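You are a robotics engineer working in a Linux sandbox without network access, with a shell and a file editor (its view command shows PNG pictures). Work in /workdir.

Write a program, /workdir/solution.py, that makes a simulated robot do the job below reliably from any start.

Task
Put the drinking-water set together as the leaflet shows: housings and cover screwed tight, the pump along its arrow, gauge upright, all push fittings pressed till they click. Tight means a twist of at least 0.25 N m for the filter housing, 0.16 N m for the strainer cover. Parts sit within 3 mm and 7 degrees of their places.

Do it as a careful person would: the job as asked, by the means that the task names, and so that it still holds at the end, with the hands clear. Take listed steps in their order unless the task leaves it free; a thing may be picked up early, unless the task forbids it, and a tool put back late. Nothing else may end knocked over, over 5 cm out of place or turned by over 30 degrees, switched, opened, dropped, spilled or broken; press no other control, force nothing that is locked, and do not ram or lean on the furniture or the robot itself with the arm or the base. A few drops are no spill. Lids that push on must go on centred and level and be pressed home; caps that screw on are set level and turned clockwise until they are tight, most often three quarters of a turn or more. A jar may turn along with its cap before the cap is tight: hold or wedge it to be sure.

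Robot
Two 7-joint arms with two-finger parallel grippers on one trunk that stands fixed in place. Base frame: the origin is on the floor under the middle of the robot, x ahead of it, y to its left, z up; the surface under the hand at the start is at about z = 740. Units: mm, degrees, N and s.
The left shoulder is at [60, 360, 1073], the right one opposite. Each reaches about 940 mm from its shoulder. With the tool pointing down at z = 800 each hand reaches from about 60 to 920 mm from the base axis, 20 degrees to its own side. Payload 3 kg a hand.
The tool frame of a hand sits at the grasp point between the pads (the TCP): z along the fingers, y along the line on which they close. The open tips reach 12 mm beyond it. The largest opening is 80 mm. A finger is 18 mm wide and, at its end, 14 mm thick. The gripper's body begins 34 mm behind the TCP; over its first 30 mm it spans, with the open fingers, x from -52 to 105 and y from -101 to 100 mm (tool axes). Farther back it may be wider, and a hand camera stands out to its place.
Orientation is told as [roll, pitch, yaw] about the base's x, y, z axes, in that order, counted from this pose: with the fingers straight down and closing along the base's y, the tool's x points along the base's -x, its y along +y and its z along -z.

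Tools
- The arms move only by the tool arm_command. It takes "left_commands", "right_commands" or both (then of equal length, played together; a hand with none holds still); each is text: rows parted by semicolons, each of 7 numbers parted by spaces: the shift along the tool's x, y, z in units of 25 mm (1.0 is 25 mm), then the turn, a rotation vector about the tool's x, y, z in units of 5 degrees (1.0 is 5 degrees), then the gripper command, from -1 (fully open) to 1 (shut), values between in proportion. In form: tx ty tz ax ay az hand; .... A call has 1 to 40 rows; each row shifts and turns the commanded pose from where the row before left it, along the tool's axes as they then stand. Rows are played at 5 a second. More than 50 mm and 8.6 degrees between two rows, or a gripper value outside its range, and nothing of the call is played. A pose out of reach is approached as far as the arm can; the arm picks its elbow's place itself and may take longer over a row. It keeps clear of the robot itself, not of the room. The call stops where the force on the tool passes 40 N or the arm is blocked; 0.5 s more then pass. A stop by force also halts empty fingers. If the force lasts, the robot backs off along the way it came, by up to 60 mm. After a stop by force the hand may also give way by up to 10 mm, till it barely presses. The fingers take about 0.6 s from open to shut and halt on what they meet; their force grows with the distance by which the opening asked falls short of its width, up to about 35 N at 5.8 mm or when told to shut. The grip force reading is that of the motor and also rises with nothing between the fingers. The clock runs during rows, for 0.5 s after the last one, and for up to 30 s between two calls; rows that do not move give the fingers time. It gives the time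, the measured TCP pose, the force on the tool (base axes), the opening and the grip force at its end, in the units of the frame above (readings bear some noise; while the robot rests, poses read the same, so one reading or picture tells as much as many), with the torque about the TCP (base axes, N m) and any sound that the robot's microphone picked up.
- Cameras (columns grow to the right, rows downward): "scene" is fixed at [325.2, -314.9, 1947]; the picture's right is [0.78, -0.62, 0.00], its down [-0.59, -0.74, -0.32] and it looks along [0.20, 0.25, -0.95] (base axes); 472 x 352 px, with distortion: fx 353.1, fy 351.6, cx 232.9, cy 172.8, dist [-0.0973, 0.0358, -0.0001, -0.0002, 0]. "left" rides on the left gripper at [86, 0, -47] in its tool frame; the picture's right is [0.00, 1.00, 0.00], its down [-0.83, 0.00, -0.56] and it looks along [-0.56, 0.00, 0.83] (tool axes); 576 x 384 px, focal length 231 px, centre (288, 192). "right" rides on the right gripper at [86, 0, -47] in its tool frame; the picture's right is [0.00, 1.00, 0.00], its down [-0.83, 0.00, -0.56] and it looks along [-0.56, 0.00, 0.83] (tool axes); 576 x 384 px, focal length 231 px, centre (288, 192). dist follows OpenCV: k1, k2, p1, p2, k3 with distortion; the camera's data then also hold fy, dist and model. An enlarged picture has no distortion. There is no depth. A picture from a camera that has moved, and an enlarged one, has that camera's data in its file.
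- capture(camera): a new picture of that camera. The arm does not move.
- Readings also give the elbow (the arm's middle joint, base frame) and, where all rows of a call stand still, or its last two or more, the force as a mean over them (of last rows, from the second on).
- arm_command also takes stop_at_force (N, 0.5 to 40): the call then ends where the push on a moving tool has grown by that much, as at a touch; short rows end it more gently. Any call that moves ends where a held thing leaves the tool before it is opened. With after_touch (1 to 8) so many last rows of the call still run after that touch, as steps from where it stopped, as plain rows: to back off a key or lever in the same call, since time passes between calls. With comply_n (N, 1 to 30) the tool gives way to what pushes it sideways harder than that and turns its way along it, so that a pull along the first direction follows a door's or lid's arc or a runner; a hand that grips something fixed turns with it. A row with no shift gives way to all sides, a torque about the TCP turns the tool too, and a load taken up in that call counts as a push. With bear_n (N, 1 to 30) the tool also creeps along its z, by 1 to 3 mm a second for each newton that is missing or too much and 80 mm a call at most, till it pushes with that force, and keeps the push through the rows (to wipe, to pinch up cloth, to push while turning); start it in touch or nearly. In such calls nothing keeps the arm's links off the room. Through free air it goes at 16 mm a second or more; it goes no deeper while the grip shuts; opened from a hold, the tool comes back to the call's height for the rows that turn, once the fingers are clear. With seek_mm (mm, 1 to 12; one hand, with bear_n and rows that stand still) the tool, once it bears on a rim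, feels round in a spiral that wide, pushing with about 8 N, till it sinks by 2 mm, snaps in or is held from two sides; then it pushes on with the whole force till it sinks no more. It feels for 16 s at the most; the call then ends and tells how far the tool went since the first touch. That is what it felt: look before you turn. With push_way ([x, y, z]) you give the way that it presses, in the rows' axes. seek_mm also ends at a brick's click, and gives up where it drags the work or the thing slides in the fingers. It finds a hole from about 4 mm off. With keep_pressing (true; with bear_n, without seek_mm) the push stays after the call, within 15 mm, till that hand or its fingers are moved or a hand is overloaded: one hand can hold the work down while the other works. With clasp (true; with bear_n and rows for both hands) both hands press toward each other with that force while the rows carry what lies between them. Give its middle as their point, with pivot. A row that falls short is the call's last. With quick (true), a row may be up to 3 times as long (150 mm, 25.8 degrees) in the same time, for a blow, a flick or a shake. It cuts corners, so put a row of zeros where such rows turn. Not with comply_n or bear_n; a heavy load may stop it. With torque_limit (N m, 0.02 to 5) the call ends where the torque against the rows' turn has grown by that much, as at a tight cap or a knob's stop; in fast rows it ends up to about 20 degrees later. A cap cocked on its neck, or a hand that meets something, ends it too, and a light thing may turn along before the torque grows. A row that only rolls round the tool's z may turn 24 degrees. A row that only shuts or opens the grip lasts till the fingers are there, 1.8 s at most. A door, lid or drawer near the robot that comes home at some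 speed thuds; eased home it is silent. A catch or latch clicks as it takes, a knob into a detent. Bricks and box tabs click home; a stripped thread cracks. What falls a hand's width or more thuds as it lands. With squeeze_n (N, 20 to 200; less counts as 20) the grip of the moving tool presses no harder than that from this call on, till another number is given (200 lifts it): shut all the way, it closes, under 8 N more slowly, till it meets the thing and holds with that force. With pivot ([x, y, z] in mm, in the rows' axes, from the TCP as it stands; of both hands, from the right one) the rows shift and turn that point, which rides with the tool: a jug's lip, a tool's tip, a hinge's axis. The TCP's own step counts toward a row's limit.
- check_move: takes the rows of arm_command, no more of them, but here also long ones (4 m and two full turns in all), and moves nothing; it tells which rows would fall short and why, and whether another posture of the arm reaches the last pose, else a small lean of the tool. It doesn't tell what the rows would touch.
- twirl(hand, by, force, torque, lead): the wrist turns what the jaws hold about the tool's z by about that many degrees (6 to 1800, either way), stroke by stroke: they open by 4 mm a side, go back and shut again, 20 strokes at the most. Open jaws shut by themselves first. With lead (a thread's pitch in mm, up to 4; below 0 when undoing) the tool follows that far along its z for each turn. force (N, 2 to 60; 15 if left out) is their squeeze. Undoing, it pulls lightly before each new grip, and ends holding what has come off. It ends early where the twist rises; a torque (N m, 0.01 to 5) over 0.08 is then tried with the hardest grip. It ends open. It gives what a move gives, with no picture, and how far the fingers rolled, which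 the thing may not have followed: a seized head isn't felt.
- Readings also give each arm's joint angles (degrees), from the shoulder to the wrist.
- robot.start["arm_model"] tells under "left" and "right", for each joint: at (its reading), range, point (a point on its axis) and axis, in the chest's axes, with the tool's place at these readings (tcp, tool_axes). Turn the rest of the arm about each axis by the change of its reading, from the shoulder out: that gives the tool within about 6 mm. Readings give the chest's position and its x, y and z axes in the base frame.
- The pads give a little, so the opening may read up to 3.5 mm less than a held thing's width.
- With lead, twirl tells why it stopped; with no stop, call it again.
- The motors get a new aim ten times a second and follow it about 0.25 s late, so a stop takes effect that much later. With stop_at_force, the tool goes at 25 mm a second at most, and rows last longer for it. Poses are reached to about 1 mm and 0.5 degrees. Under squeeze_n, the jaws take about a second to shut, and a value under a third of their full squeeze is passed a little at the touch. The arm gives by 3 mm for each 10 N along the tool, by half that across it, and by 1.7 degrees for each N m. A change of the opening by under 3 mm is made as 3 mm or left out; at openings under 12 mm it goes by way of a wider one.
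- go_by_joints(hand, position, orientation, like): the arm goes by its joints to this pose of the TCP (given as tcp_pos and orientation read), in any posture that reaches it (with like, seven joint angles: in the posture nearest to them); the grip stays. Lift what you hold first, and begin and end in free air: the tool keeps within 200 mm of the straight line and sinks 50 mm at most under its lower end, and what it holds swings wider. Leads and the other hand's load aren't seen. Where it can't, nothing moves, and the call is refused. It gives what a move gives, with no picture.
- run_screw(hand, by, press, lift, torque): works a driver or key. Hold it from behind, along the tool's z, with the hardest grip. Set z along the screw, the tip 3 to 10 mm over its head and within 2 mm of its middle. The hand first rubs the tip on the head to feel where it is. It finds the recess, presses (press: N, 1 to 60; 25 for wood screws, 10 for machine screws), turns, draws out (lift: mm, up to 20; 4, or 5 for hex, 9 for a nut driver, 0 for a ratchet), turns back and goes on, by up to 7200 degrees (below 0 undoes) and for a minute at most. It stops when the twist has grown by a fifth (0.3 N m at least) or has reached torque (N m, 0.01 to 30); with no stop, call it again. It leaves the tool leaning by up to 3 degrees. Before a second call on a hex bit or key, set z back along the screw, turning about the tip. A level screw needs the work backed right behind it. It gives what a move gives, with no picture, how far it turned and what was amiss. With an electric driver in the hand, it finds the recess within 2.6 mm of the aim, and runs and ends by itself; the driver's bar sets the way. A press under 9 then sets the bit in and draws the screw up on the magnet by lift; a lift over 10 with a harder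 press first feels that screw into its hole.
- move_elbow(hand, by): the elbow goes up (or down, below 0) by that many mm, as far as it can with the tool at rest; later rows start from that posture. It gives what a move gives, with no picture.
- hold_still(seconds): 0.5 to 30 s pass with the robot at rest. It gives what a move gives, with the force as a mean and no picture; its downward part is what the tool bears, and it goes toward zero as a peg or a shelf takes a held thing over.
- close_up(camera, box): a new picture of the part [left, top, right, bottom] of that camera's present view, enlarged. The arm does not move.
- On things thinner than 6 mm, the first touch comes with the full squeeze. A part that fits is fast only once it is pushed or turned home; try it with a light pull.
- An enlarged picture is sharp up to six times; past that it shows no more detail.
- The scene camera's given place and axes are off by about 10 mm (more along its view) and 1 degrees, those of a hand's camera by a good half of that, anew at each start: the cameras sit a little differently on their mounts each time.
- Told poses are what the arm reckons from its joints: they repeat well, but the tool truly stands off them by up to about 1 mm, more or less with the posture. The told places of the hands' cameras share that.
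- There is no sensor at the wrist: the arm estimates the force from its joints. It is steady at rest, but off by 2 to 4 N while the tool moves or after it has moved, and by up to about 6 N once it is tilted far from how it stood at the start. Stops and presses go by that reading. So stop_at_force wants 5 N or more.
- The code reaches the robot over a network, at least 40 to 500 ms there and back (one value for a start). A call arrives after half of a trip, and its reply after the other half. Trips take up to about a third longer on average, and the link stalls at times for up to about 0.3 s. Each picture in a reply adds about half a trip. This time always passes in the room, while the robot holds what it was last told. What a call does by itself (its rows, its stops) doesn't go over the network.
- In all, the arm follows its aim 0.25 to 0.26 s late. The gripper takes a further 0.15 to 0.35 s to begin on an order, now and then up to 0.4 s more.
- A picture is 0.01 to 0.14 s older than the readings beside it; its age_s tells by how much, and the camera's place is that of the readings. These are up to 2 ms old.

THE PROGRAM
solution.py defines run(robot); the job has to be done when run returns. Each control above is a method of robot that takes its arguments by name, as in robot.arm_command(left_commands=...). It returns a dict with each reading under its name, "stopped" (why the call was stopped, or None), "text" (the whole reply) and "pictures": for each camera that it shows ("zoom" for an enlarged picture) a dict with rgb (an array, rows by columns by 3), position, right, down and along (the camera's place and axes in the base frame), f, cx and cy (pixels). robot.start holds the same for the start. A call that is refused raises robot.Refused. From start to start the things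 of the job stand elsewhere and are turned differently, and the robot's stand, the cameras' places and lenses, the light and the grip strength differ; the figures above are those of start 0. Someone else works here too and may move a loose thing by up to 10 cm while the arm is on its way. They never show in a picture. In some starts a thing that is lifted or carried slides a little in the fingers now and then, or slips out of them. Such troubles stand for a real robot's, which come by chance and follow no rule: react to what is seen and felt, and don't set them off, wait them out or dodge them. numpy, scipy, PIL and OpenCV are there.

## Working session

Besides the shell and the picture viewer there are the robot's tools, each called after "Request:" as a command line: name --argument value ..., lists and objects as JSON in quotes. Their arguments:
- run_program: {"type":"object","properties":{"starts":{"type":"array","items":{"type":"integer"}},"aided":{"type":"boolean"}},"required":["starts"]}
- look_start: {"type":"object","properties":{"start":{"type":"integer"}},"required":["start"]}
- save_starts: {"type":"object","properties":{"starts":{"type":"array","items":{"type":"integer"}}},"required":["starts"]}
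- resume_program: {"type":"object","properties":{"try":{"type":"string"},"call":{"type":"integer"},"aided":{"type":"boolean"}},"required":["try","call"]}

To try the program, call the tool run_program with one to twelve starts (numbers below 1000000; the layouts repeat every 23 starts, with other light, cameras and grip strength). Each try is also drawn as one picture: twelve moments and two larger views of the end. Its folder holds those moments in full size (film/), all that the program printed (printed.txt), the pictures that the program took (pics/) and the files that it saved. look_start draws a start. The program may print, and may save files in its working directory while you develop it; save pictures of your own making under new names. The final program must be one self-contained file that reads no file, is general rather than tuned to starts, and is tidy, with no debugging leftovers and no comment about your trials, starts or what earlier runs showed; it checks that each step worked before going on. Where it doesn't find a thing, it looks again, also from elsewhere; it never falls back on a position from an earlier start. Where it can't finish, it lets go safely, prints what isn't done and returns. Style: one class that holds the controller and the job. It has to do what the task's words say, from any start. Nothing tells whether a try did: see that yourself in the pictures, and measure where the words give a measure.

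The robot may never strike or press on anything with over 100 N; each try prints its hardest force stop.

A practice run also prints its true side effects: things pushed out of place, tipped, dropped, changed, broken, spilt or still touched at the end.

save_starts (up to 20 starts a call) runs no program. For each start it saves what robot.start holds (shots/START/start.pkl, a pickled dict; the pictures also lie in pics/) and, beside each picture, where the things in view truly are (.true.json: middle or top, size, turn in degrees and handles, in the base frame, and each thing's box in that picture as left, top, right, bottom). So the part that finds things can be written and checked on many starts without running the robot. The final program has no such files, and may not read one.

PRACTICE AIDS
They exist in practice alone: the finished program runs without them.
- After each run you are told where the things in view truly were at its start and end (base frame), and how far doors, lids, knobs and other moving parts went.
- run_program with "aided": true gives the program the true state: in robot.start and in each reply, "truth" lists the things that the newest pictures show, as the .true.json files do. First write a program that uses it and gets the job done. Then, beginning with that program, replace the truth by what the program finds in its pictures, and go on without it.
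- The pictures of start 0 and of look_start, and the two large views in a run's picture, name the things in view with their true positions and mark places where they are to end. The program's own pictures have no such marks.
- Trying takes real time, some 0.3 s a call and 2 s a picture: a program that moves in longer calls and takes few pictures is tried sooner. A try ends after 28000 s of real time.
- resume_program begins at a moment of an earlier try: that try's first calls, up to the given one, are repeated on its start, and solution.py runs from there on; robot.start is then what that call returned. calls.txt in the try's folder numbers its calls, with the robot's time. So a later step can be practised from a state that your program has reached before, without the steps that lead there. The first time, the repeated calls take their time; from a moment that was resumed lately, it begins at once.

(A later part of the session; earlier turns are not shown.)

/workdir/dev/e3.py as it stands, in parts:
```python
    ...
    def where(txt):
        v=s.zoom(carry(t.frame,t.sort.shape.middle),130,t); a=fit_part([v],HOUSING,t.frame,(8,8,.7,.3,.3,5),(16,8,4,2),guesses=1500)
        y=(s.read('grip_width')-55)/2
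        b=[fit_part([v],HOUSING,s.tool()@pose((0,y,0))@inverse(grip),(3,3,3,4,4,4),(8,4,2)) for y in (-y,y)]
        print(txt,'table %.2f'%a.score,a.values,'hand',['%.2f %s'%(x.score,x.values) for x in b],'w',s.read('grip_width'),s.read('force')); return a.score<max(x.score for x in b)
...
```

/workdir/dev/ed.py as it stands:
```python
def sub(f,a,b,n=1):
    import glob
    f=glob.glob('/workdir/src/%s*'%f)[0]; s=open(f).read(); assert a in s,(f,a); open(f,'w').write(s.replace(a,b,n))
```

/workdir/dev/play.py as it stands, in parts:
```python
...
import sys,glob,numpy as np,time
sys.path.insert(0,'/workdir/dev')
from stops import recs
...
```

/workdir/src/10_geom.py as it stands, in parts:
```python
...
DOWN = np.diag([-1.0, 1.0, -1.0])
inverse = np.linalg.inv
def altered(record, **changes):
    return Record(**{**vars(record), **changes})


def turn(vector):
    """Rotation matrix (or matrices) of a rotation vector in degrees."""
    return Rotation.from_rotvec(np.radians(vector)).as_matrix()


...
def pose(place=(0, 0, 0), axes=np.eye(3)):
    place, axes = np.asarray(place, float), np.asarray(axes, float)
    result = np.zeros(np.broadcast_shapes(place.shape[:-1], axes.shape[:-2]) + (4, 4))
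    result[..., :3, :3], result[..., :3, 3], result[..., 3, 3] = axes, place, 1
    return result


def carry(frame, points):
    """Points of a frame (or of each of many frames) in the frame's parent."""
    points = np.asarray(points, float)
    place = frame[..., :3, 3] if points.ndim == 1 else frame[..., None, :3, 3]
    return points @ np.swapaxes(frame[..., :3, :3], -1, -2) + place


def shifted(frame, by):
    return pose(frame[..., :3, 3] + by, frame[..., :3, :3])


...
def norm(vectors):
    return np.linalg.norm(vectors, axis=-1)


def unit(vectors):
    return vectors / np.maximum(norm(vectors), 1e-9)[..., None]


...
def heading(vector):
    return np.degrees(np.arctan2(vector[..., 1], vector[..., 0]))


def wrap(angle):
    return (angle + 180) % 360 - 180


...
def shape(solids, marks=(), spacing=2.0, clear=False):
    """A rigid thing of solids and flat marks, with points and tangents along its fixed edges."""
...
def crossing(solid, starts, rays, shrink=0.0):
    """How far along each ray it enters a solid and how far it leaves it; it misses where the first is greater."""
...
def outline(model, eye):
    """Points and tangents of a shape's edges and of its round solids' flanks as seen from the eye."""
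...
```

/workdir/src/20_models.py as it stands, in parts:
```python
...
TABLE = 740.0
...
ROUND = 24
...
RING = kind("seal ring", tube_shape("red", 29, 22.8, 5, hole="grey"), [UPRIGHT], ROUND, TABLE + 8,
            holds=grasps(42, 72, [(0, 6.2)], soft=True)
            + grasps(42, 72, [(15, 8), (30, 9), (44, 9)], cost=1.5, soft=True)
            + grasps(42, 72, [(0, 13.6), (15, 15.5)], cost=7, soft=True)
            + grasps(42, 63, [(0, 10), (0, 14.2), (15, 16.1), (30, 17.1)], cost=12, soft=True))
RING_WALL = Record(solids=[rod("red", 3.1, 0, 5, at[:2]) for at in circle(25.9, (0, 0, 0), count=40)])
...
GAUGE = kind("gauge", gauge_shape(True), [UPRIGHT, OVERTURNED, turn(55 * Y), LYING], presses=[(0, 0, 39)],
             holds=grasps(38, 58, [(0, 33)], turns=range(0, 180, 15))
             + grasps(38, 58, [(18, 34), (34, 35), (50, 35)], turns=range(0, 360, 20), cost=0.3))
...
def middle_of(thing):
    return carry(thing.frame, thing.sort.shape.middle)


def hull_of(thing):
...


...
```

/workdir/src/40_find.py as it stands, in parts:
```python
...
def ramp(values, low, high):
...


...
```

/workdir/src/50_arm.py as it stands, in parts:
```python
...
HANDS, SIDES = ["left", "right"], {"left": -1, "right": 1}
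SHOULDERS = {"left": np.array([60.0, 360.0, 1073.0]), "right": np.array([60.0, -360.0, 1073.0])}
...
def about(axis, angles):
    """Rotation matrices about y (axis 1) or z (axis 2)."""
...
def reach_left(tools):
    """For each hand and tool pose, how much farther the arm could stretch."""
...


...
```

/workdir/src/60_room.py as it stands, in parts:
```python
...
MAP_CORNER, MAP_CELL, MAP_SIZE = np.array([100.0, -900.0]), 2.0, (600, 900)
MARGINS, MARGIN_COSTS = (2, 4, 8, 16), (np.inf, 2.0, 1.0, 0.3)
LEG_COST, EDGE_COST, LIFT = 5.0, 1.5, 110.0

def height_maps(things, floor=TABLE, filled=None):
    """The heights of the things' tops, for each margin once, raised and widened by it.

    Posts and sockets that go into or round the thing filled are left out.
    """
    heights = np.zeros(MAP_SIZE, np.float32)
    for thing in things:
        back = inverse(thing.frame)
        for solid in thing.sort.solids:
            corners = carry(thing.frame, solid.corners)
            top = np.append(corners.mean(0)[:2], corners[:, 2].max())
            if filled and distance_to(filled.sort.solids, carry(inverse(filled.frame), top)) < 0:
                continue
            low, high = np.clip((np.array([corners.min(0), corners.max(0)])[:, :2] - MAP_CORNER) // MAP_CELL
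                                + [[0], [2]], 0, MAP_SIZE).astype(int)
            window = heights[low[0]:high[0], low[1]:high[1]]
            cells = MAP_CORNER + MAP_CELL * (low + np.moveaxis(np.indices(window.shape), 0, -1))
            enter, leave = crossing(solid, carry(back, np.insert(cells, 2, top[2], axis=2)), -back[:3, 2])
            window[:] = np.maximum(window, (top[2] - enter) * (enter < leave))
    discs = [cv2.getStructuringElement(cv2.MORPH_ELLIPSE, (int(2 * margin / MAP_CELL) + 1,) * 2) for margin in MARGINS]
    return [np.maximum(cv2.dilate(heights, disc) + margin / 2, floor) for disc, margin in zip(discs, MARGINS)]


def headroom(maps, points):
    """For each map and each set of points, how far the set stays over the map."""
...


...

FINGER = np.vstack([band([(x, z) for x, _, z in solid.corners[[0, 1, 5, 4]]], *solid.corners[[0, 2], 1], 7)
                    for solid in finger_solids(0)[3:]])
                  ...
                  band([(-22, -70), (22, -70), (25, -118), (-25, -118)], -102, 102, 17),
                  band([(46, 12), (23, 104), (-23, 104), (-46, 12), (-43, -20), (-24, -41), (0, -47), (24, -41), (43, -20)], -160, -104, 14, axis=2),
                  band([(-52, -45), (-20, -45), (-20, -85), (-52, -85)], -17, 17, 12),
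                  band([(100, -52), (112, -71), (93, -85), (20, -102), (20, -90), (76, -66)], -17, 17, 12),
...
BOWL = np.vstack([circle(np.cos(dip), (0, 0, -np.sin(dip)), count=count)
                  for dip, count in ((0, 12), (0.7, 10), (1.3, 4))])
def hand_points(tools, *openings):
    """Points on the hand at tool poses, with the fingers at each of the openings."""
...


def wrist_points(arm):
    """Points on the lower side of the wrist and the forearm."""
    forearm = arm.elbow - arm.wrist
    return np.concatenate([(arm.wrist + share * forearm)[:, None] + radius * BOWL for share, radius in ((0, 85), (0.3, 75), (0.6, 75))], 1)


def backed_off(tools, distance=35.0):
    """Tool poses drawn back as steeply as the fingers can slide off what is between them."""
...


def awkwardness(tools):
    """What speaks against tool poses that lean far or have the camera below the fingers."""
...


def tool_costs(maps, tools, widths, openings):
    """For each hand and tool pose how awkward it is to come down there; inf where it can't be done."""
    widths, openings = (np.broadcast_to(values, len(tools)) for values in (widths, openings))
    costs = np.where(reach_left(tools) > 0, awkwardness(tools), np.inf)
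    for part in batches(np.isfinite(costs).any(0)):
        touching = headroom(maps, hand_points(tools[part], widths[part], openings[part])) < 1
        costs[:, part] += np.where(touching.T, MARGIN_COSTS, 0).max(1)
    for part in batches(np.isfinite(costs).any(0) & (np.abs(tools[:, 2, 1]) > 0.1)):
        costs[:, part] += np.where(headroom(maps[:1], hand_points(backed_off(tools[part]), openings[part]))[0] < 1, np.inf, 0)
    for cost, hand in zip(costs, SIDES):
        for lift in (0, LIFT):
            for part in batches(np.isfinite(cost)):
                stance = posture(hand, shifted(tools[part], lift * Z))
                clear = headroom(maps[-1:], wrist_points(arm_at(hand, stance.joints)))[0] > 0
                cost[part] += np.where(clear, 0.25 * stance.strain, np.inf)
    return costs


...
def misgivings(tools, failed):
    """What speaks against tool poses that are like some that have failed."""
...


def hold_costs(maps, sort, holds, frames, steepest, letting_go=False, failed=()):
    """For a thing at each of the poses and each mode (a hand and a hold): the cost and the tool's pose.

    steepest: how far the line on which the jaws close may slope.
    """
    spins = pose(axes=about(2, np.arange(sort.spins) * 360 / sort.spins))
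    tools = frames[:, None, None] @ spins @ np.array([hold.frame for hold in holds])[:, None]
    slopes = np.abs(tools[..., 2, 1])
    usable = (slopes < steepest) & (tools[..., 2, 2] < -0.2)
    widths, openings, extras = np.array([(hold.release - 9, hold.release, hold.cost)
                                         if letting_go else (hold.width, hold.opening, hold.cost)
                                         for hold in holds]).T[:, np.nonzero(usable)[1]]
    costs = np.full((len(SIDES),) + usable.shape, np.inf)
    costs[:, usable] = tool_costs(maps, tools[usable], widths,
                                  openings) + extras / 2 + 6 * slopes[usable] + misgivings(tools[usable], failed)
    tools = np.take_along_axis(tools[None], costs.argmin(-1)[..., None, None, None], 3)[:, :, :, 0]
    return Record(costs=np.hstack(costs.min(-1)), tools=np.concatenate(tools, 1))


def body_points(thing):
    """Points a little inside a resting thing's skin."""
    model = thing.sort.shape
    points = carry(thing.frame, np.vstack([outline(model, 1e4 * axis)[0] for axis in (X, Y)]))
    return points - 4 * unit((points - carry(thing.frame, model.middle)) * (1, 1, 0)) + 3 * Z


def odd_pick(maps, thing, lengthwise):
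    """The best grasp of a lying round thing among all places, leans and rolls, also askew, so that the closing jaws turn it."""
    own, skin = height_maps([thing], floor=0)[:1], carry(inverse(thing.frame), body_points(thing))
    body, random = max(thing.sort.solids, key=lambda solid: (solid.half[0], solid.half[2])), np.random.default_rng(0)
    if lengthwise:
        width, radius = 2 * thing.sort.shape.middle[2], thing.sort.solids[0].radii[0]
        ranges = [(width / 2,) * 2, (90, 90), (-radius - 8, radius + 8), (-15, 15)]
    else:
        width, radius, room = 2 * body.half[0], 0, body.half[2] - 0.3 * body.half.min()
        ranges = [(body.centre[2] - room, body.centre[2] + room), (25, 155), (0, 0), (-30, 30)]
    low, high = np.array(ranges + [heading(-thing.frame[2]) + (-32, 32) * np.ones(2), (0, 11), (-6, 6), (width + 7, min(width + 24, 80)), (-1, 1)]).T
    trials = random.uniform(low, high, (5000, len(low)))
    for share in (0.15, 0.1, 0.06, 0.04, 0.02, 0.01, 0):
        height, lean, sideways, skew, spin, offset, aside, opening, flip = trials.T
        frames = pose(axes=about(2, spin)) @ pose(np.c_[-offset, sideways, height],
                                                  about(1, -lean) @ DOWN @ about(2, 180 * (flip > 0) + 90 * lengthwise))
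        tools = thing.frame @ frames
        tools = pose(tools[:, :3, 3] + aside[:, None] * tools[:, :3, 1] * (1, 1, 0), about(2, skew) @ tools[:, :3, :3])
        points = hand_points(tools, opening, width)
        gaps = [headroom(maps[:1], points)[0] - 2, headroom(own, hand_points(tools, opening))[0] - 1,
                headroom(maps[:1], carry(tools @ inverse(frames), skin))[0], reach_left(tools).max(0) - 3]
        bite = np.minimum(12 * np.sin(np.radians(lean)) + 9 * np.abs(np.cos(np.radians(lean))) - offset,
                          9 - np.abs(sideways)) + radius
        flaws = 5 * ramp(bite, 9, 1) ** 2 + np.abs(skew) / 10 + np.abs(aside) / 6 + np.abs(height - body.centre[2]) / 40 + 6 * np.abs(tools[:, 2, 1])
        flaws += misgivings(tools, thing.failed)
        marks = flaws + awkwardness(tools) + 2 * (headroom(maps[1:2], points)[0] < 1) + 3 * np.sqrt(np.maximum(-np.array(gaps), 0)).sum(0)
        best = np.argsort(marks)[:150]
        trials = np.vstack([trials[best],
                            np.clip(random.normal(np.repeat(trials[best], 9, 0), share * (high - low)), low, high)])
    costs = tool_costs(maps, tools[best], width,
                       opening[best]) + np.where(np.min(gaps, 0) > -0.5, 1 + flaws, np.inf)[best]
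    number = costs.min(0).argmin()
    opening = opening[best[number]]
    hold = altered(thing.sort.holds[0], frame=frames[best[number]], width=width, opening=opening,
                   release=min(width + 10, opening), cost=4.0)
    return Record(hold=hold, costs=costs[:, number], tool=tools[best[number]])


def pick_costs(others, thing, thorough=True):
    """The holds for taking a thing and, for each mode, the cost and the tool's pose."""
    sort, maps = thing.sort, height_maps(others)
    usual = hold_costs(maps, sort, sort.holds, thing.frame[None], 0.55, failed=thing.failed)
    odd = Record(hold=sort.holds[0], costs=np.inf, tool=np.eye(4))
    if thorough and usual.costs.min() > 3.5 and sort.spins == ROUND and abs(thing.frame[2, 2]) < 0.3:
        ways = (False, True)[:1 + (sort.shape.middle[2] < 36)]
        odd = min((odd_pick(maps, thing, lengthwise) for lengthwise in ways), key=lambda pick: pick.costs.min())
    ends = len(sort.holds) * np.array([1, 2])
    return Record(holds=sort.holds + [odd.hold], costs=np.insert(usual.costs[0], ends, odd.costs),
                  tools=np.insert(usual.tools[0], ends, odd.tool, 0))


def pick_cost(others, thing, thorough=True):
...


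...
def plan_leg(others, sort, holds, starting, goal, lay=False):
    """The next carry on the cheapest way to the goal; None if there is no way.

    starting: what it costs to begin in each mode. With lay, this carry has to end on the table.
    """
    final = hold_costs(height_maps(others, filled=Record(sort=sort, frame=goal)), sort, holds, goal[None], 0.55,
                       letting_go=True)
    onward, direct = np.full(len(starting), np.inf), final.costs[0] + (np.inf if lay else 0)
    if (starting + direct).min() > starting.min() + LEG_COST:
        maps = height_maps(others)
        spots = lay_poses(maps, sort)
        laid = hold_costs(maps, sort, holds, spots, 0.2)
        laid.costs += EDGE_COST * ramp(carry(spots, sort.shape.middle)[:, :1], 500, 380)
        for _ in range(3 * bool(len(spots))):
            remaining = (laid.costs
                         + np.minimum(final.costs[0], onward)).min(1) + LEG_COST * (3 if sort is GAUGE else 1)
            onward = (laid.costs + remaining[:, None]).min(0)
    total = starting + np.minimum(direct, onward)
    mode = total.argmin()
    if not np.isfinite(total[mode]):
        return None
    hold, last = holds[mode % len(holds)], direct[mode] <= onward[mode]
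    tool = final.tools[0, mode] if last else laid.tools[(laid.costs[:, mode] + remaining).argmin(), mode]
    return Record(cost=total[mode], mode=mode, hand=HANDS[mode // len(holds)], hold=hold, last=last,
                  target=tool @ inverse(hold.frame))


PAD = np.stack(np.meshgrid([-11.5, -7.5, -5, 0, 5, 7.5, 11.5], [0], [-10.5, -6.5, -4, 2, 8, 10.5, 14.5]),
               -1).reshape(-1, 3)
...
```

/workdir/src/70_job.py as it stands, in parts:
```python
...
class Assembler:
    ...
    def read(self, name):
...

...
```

```bash
cd /workdir; cat > /tmp/e.py <<'E'
import sys; sys.path.insert(0,'/workdir/dev')
from ed import sub
sub('60','''            low, high = np.clip((np.array([corners.min(0), corners.max(0)])[:, :2] - MAP_CORNER) // MAP_CELL
                                + [[0], [2]], 0, MAP_SIZE).astype(int)
''','''            bounds = (np.array([corners.min(0), corners.max(0)])[:, :2] - MAP_CORNER) // MAP_CELL
            low, high = np.clip(bounds + [[0], [2]], 0, MAP_SIZE).astype(int)
''')
sub('60','''(24, -41), (43, -20)], -160, -104, 14, axis=2),''','''(24, -41), (43, -20)],
                       -160, -104, 14, axis=2),''')
sub('60','''FINGER = np.vstack''','''# Points on the skin of a finger, of the rest of the hand with its camera, and of the lower half of a unit ball.
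FINGER = np.vstack''')
sub('60','''radius * BOWL for share''','''radius * BOWL
                           for share''')
sub('60','''        costs[:, part] += np.where(headroom(maps[:1], hand_points(backed_off(tools[part]), openings[part]))[0] < 1, np.inf, 0)
''','''        touching = headroom(maps[:1], hand_points(backed_off(tools[part]), openings[part]))[0] < 1
        costs[:, part] += np.where(touching, np.inf, 0)
''')
sub('60','''    widths, openings, extras = np.array([(hold.release - 9, hold.release, hold.cost)
                                         if letting_go else (hold.width, hold.opening, hold.cost)
                                         for hold in holds]).T[:, np.nonzero(usable)[1]]
''','''    jaws = [(hold.release - 9, hold.release) if letting_go else (hold.width, hold.opening) for hold in holds]
    widths, openings, extras = np.c_[jaws, [hold.cost for hold in holds]][np.nonzero(usable)[1]].T
''')
sub('60','''    costs[:, usable] = tool_costs(maps, tools[usable], widths,
                                  openings) + extras / 2 + 6 * slopes[usable] + misgivings(tools[usable], failed)
''','''    costs[:, usable] = (tool_costs(maps, tools[usable], widths, openings)
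                        + extras / 2 + 6 * slopes[usable] + misgivings(tools[usable], failed))
''')
sub('60','''    model = thing.sort.shape
    points = carry(thing.frame, np.vstack([outline(model, 1e4 * axis)[0] for axis in (X, Y)]))
    return points - 4 * unit((points - carry(thing.frame, model.middle)) * (1, 1, 0)) + 3 * Z
''','''    points = carry(thing.frame, np.vstack([outline(thing.sort.shape, 1e4 * axis)[0] for axis in (X, Y)]))
    return points - 4 * unit((points - middle_of(thing)) * (1, 1, 0)) + 3 * Z


def scattered(samples, share, low, high, random):
    """The samples, and nine more for each that stray from it by a share of the range."""
    return np.vstack([samples, np.clip(random.normal(np.repeat(samples, 9, 0), share * (high - low)), low, high)])


def crowding(gaps):
    """What speaks against gaps that fall short."""
    return 3 * np.sqrt(np.maximum(-gaps, 0)).sum(0)
''')
s=open('/workdir/src/60_room.py').read()
def swap(a,b,new):
    global s
    i=s.index(a); j=s.index(b,i) if b else len(s); s=s[:i]+new+s[j:]
swap('def odd_pick','def pick_costs','''def odd_pick(maps, thing, lengthwise):
    """The best grasp of a lying round thing at any place, lean and roll, also askew, so that the jaws turn it."""
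    own, skin = height_maps([thing], floor=0)[:1], carry(inverse(thing.frame), body_points(thing))
    body, random = max(thing.sort.solids, key=lambda solid: (solid.half[0], solid.half[2])), np.random.default_rng(0)
    if lengthwise:
        width, radius = 2 * thing.sort.shape.middle[2], thing.sort.solids[0].radii[0]
        ranges = [(width / 2,) * 2, (90, 90), (-radius - 8, radius + 8), (-15, 15)]
    else:
        width, radius, room = 2 * body.half[0], 0, body.half[2] - 0.3 * body.half.min()
        ranges = [(body.centre[2] - room, body.centre[2] + room), (25, 155), (0, 0), (-30, 30)]
    down = heading(-thing.frame[2])
    ranges += [(down - 32, down + 32), (0, 11), (-6, 6), (width + 7, min(width + 24, 80)), (-1, 1)]
    low, high = np.array(ranges).T
    samples = random.uniform(low, high, (5000, len(low)))
    for share in (0.15, 0.1, 0.06, 0.04, 0.02, 0.01, 0):
        height, lean, sideways, skew, spin, offset, aside, opening, flip = samples.T
        axes = about(1, -lean) @ DOWN @ about(2, 180 * (flip > 0) + 90 * lengthwise)
        frames = pose(axes=about(2, spin)) @ pose(np.c_[-offset, sideways, height], axes)
        tools = thing.frame @ frames
        tools = pose(tools[:, :3, 3] + aside[:, None] * tools[:, :3, 1] * (1, 1, 0), about(2, skew) @ tools[:, :3, :3])
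        points = hand_points(tools, opening, width)
        gaps = np.array([headroom(maps[:1], points)[0] - 2, headroom(own, hand_points(tools, opening))[0] - 1,
                         headroom(maps[:1], carry(tools @ inverse(frames), skin))[0], reach_left(tools).max(0) - 3])
        depth = 12 * np.sin(np.radians(lean)) + 9 * np.abs(np.cos(np.radians(lean))) - offset
        bite = np.minimum(depth, 9 - np.abs(sideways)) + radius
        flaws = (5 * ramp(bite, 9, 1) ** 2 + np.abs(skew) / 10 + np.abs(aside) / 6
                 + np.abs(height - body.centre[2]) / 40 + 6 * np.abs(tools[:, 2, 1]) + misgivings(tools, thing.failed))
        marks = flaws + awkwardness(tools) + 2 * (headroom(maps[1:2], points)[0] < 1) + crowding(gaps)
        best = np.argsort(marks)[:150]
        samples = scattered(samples[best], share, low, high, random)
    costs = tool_costs(maps, tools[best], width, opening[best]) + np.where(gaps.min(0) > -0.5, 1 + flaws, np.inf)[best]
    number = costs.min(0).argmin()
    opening = opening[best[number]]
    hold = altered(thing.sort.holds[0], frame=frames[best[number]], width=width, opening=opening,
                   release=min(width + 10, opening), cost=4.0)
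    return Record(hold=hold, costs=costs[:, number], tool=tools[best[number]])


''')
swap('PAD = np.stack',None,'''# Points on a pad, and for each its zone: the middle (0, 1), the rim (2) and just beyond it (3).
PAD = np.array([(x, 0, z) for x in (-11.5, -7.5, -5, 0, 5, 7.5, 11.5) for z in (-10.5, -6.5, -4, 2, 8, 10.5, 14.5)])
PAD_ZONES = np.abs(np.indices((7, 7)) - 3).max(0).ravel()


def pinch(solids, tools):
    """For tool poses in a thing's frame: the middle and width of what the pads meet, and the flaws of that pinch."""
    enter, leave = np.moveaxis([crossing(solid, carry(tools, PAD), tools[:, None, :3, 1]) for solid in solids], 1, 0)
    near, far = np.where(enter < leave, enter, 99).min(0), np.where(enter < leave, leave, -99).max(0)
    core, pad, beyond = (np.maximum(far - near, 0)[:, PAD_ZONES <= zone].max(1) for zone in (1, 2, 3))
    first, last = near[:, PAD_ZONES <= 2].min(1), far[:, PAD_ZONES <= 2].max(1)
    width = np.maximum(last - first, 0)
    flaws = 1.5 * (beyond - pad) + 4 * ramp(pad - core, 0, 8) + (width - pad) / 3 + 4 * ramp(pad, 5, 0) + 9 * (pad == 0)
    return (first + last) / 2, width, flaws


def plan_pluck(others, thing):
    """Any pinch by which a thing can be lifted out of a tight place; None if there is none."""
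    body, random = RING_WALL if thing.sort is RING else thing.sort, np.random.default_rng(len(thing.failed))
    maps, own = height_maps(others), height_maps([Record(sort=body, frame=thing.frame)], floor=0)[:1]
    low, high = np.r_[hull_of(thing).min(0), -55, -55, -200, 6], np.r_[hull_of(thing).max(0) + 12 * Z, 55, 55, 200, 20]
    samples = random.uniform(low, high, (12000, len(low)))
    for share in (0.12, 0.1, 0.08, 0.06, 0.04, 0.03, 0.02, 0.01, 0):
        place, tilt, yaw, slack = samples[:, :3], samples[:, 3:6] * (1, 1, 0), samples[:, 5], samples[:, 6]
        tools = pose(place, turn(tilt) @ about(2, yaw) @ DOWN)
        centre, width, flaws = pinch(body.solids, inverse(thing.frame) @ tools)
        tools, opening = shifted(tools, centre[:, None] * tools[:, :3, 1]), np.minimum(width + slack, 80)
        fingers = np.concatenate([hand_points(backed_off(tools, back), opening) for back in (0, 12)], 1)
        slope = np.abs(tools[:, 2, 1])
        gaps = np.array([headroom(maps[:1], fingers)[0] - 2, headroom(maps[:1], hand_points(tools, width))[0] - 2,
                         headroom(own, fingers)[0], reach_left(tools).max(0) - 3, 50 * (0.6 - slope)])
        flaws += norm(tools[:, :3, 3] - middle_of(thing)) / 25 + 3 * slope + 6 / slack + misgivings(tools, thing.failed)
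        best = np.argsort(flaws + awkwardness(tools) + crowding(gaps))[:300]
        samples = scattered(samples[best], share, low, high, random)
    flaws = np.where((gaps.min(0) > -0.5) & (flaws < 14), flaws, np.inf)
    costs = tool_costs(maps, tools[best], width[best], opening[best]) + flaws[best]
    side, number = np.unravel_index(costs.argmin(), costs.shape)
    if not np.isfinite(costs.min()):
        return None
    tool, width, opening = (values[best[number]] for values in (tools, width, opening))
    hold = Record(frame=inverse(thing.frame) @ tool, width=width, opening=opening, shut=0.0, leeway=max(width - 2, 3))
    return Record(hand=HANDS[side], tool=tool, hold=hold)


def pushers(thing, way):
    """Tool poses, each with an opening, from which the fingers push a thing one way."""
    middle, tall, own = middle_of(thing), hull_of(thing)[:, 2].max() - TABLE, height_maps([thing], floor=0)[:1]
    bearings = [heading(middle - shoulder) for shoulder in SHOULDERS.values()]
    bearings = [0, *bearings, *(bearing + wrap(4 * (heading(way) - bearing)) / 4 for bearing in bearings)]
    stances = product(np.unique(np.round(bearings)), (0, 12, 22, 30, 38), range(0, 360, 90))
    axes = np.array([turn(bearing * Z) @ turn(-tilt * Y) @ DOWN @ turn(yaw * Z) for bearing, tilt, yaw in stances])
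    track = middle * (1, 1, 0) + np.arange(-96, 50, 3.0)[:, None] * way
    for opening, height in product((0.0, 80.0), (2.5, 0.3 * tall, 0.55 * tall)):
        levels = TABLE + height - hand_points(pose(axes=axes), opening)[..., 2].min(1)
        for tools in pose(track + levels[:, None, None] * Z, axes[:, None]):
            gaps = headroom(own, hand_points(tools, opening))[0]
            about_to_touch = (np.minimum(gaps[:-7], gaps[1:-6]) > 0) & (gaps[2:-5] <= 0) & (gaps[7:] < -8)
            yield from ((tool, opening) for tool in tools[np.flatnonzero(about_to_touch)])


def push_ways(others, thing, distances):
    """The ways in which a thing can usefully be pushed, each with the cost of taking it after each distance."""
    sort, maps, body = thing.sort, height_maps(others), body_points(thing)
    for axis in thing.frame[:3, :3].T[np.abs(thing.frame[2, :3]) < 0.5]:
        rolls = sort.spins == ROUND and abs(axis @ thing.frame[:3, 2]) + abs(thing.frame[2, 2]) < 0.5
        for way in unit(np.outer((1, -1), axis * (1, 1, 0))):
            free = np.minimum.accumulate(headroom(maps[:1], body + distances[:, None, None] * way)[0]) > 0
            costs = np.full(len(distances), np.inf)
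            for i in np.flatnonzero(free)[1::2]:
                pushed = Record(sort=sort, frame=shifted(thing.frame, distances[i] * way), failed=[])
                costs[i] = pick_cost(others, pushed, thorough=False) + distances[i] / 30 + 3 * rolls
            if np.isfinite(costs.min()):
                yield way, costs


def plan_push(others, thing):
    """A straight push with the fingers that leaves a thing where it can be taken; None if there is none."""
    maps, distances, pushes = height_maps(others), np.arange(10, 220, 10.0), []
    for way, later in push_ways(others, thing, distances):
        for tool, opening in pushers(thing, way):
            if headroom(maps[:1], hand_points(tool[None], opening)).min() < 1:
                continue
            path = shifted(tool, np.append(0, distances + 7)[:, None] * way)
            costs = np.maximum.accumulate(tool_costs(maps, path, opening, opening), 1)[:, 1:] + later
            costs += opening / 40 + 10 * np.abs(tool[:3, :2].T @ way).min()
            side, i = np.unravel_index(costs.argmin(), costs.shape)
            if np.isfinite(costs.min()):
                pushes.append(Record(cost=costs.min(), hand=HANDS[side], opening=opening, tool=tool, end=path[i + 1],
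                                     target=shifted(thing.frame, distances[i] * way)))
    return min(pushes, key=lambda push: push.cost, default=None)


''')
open('/workdir/src/60_room.py','w').write(s)
sub('60','''        for _ in range(3 * bool(len(spots))):
            remaining = (laid.costs
                         + np.minimum(final.costs[0], onward)).min(1) + LEG_COST * (3 if sort is GAUGE else 1)
''','''        regrasp = LEG_COST * (3 if sort is GAUGE else 1)
        for _ in range(3 if len(spots) else 0):
            remaining = (laid.costs + np.minimum(final.costs[0], onward)).min(1) + regrasp
''')
sub('60','''LEG_COST, EDGE_COST, LIFT''','''# What one more carry costs, and a spot at the table's front edge; how far the arm has to be able to rise from a grasp.
LEG_COST, EDGE_COST, LIFT''')
E
python3 /tmp/e.py; awk 'length>120 {print FILENAME": "FNR}' src/[0-6]*.py
export OMP_NUM_THREADS=1; mkdir -p /tmp/w; cd /tmp/w; (python3 /workdir/dev/play.py /workdir/src 082_start22 > /tmp/p1.txt 2>&1 &  python3 /workdir/dev/play.py /workdir/src 081_start164 > /tmp/p2.txt 2>&1; wait); cat /tmp/p1.txt /tmp/p2.txt
```

```text
src/60_room.py: 53
082_start22 same 1308 not done: seal ring 431s
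081_start164 same 975 the set is together 133s
```

```bash
cd /workdir; wc -l src/*.py; ls; ls dev
```

```text
    15 src/00_head.py
   194 src/10_geom.py
   234 src/20_models.py
   137 src/30_fit.py
   344 src/40_find.py
   115 src/50_arm.py
   363 src/60_room.py
   773 src/70_job.py
  2175 total
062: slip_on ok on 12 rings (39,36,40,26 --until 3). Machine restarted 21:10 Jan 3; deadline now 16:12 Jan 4
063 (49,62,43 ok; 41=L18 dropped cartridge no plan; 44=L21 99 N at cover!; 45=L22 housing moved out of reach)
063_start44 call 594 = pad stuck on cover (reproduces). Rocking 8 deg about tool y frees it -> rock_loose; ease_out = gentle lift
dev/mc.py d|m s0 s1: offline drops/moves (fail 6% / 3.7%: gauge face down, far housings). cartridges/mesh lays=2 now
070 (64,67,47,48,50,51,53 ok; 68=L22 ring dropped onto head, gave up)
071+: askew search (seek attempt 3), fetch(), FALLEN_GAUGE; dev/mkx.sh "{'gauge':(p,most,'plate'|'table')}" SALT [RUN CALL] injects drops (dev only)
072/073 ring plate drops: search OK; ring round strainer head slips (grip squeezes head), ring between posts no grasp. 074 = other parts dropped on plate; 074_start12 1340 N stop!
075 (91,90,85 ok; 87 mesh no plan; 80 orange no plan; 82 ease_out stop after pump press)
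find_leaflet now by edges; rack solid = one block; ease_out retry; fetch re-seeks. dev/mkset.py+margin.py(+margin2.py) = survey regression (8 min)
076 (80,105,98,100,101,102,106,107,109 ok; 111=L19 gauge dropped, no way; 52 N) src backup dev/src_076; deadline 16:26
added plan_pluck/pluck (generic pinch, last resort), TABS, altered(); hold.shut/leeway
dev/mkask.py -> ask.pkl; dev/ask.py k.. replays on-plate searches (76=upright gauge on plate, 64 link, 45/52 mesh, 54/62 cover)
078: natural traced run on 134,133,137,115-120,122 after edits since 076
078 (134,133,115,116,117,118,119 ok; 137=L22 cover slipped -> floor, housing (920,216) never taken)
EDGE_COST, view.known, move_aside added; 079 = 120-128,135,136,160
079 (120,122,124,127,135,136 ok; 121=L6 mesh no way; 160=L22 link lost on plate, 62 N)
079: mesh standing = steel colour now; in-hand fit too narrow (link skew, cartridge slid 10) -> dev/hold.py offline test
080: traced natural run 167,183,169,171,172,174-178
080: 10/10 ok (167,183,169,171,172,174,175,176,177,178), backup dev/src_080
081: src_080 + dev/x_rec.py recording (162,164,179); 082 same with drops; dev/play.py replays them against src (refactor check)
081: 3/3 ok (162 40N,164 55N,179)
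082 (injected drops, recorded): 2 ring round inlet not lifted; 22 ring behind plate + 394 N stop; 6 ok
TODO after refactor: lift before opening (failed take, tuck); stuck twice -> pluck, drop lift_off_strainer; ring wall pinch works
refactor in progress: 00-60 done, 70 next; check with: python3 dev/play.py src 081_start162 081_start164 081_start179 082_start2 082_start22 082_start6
__pycache__
dev
pics
runs
shots
solution.py
src
start0
an.py
ask.pkl
ask.py
ba.py
base.py
brute.py
cal.pkl
col.py
cups.py
dbg4.py
drops.py
e1.py
e2.py
e3.py
e4.py
ed.py
exp_base.py
extra_082.py
fm.py
found
gen.py
gt.pkl
hold.pkl
hold.py
inhand.py
lib.py
lm.py
margin.py
margin2.py
mc.py
mk.py
mk.sh
mkask.py
mkhold.py
mkset.py
mkx.sh
mont.py
play.py
pm.py
reach.py
replay.py
resurvey.py
set.pkl
sim.py
sk.py
src_071
src_076
src_078
src_080
states
stops.py
tplay.py
tr.sh
trace.py
wrap.py
x_drop.py
x_rec.py
```

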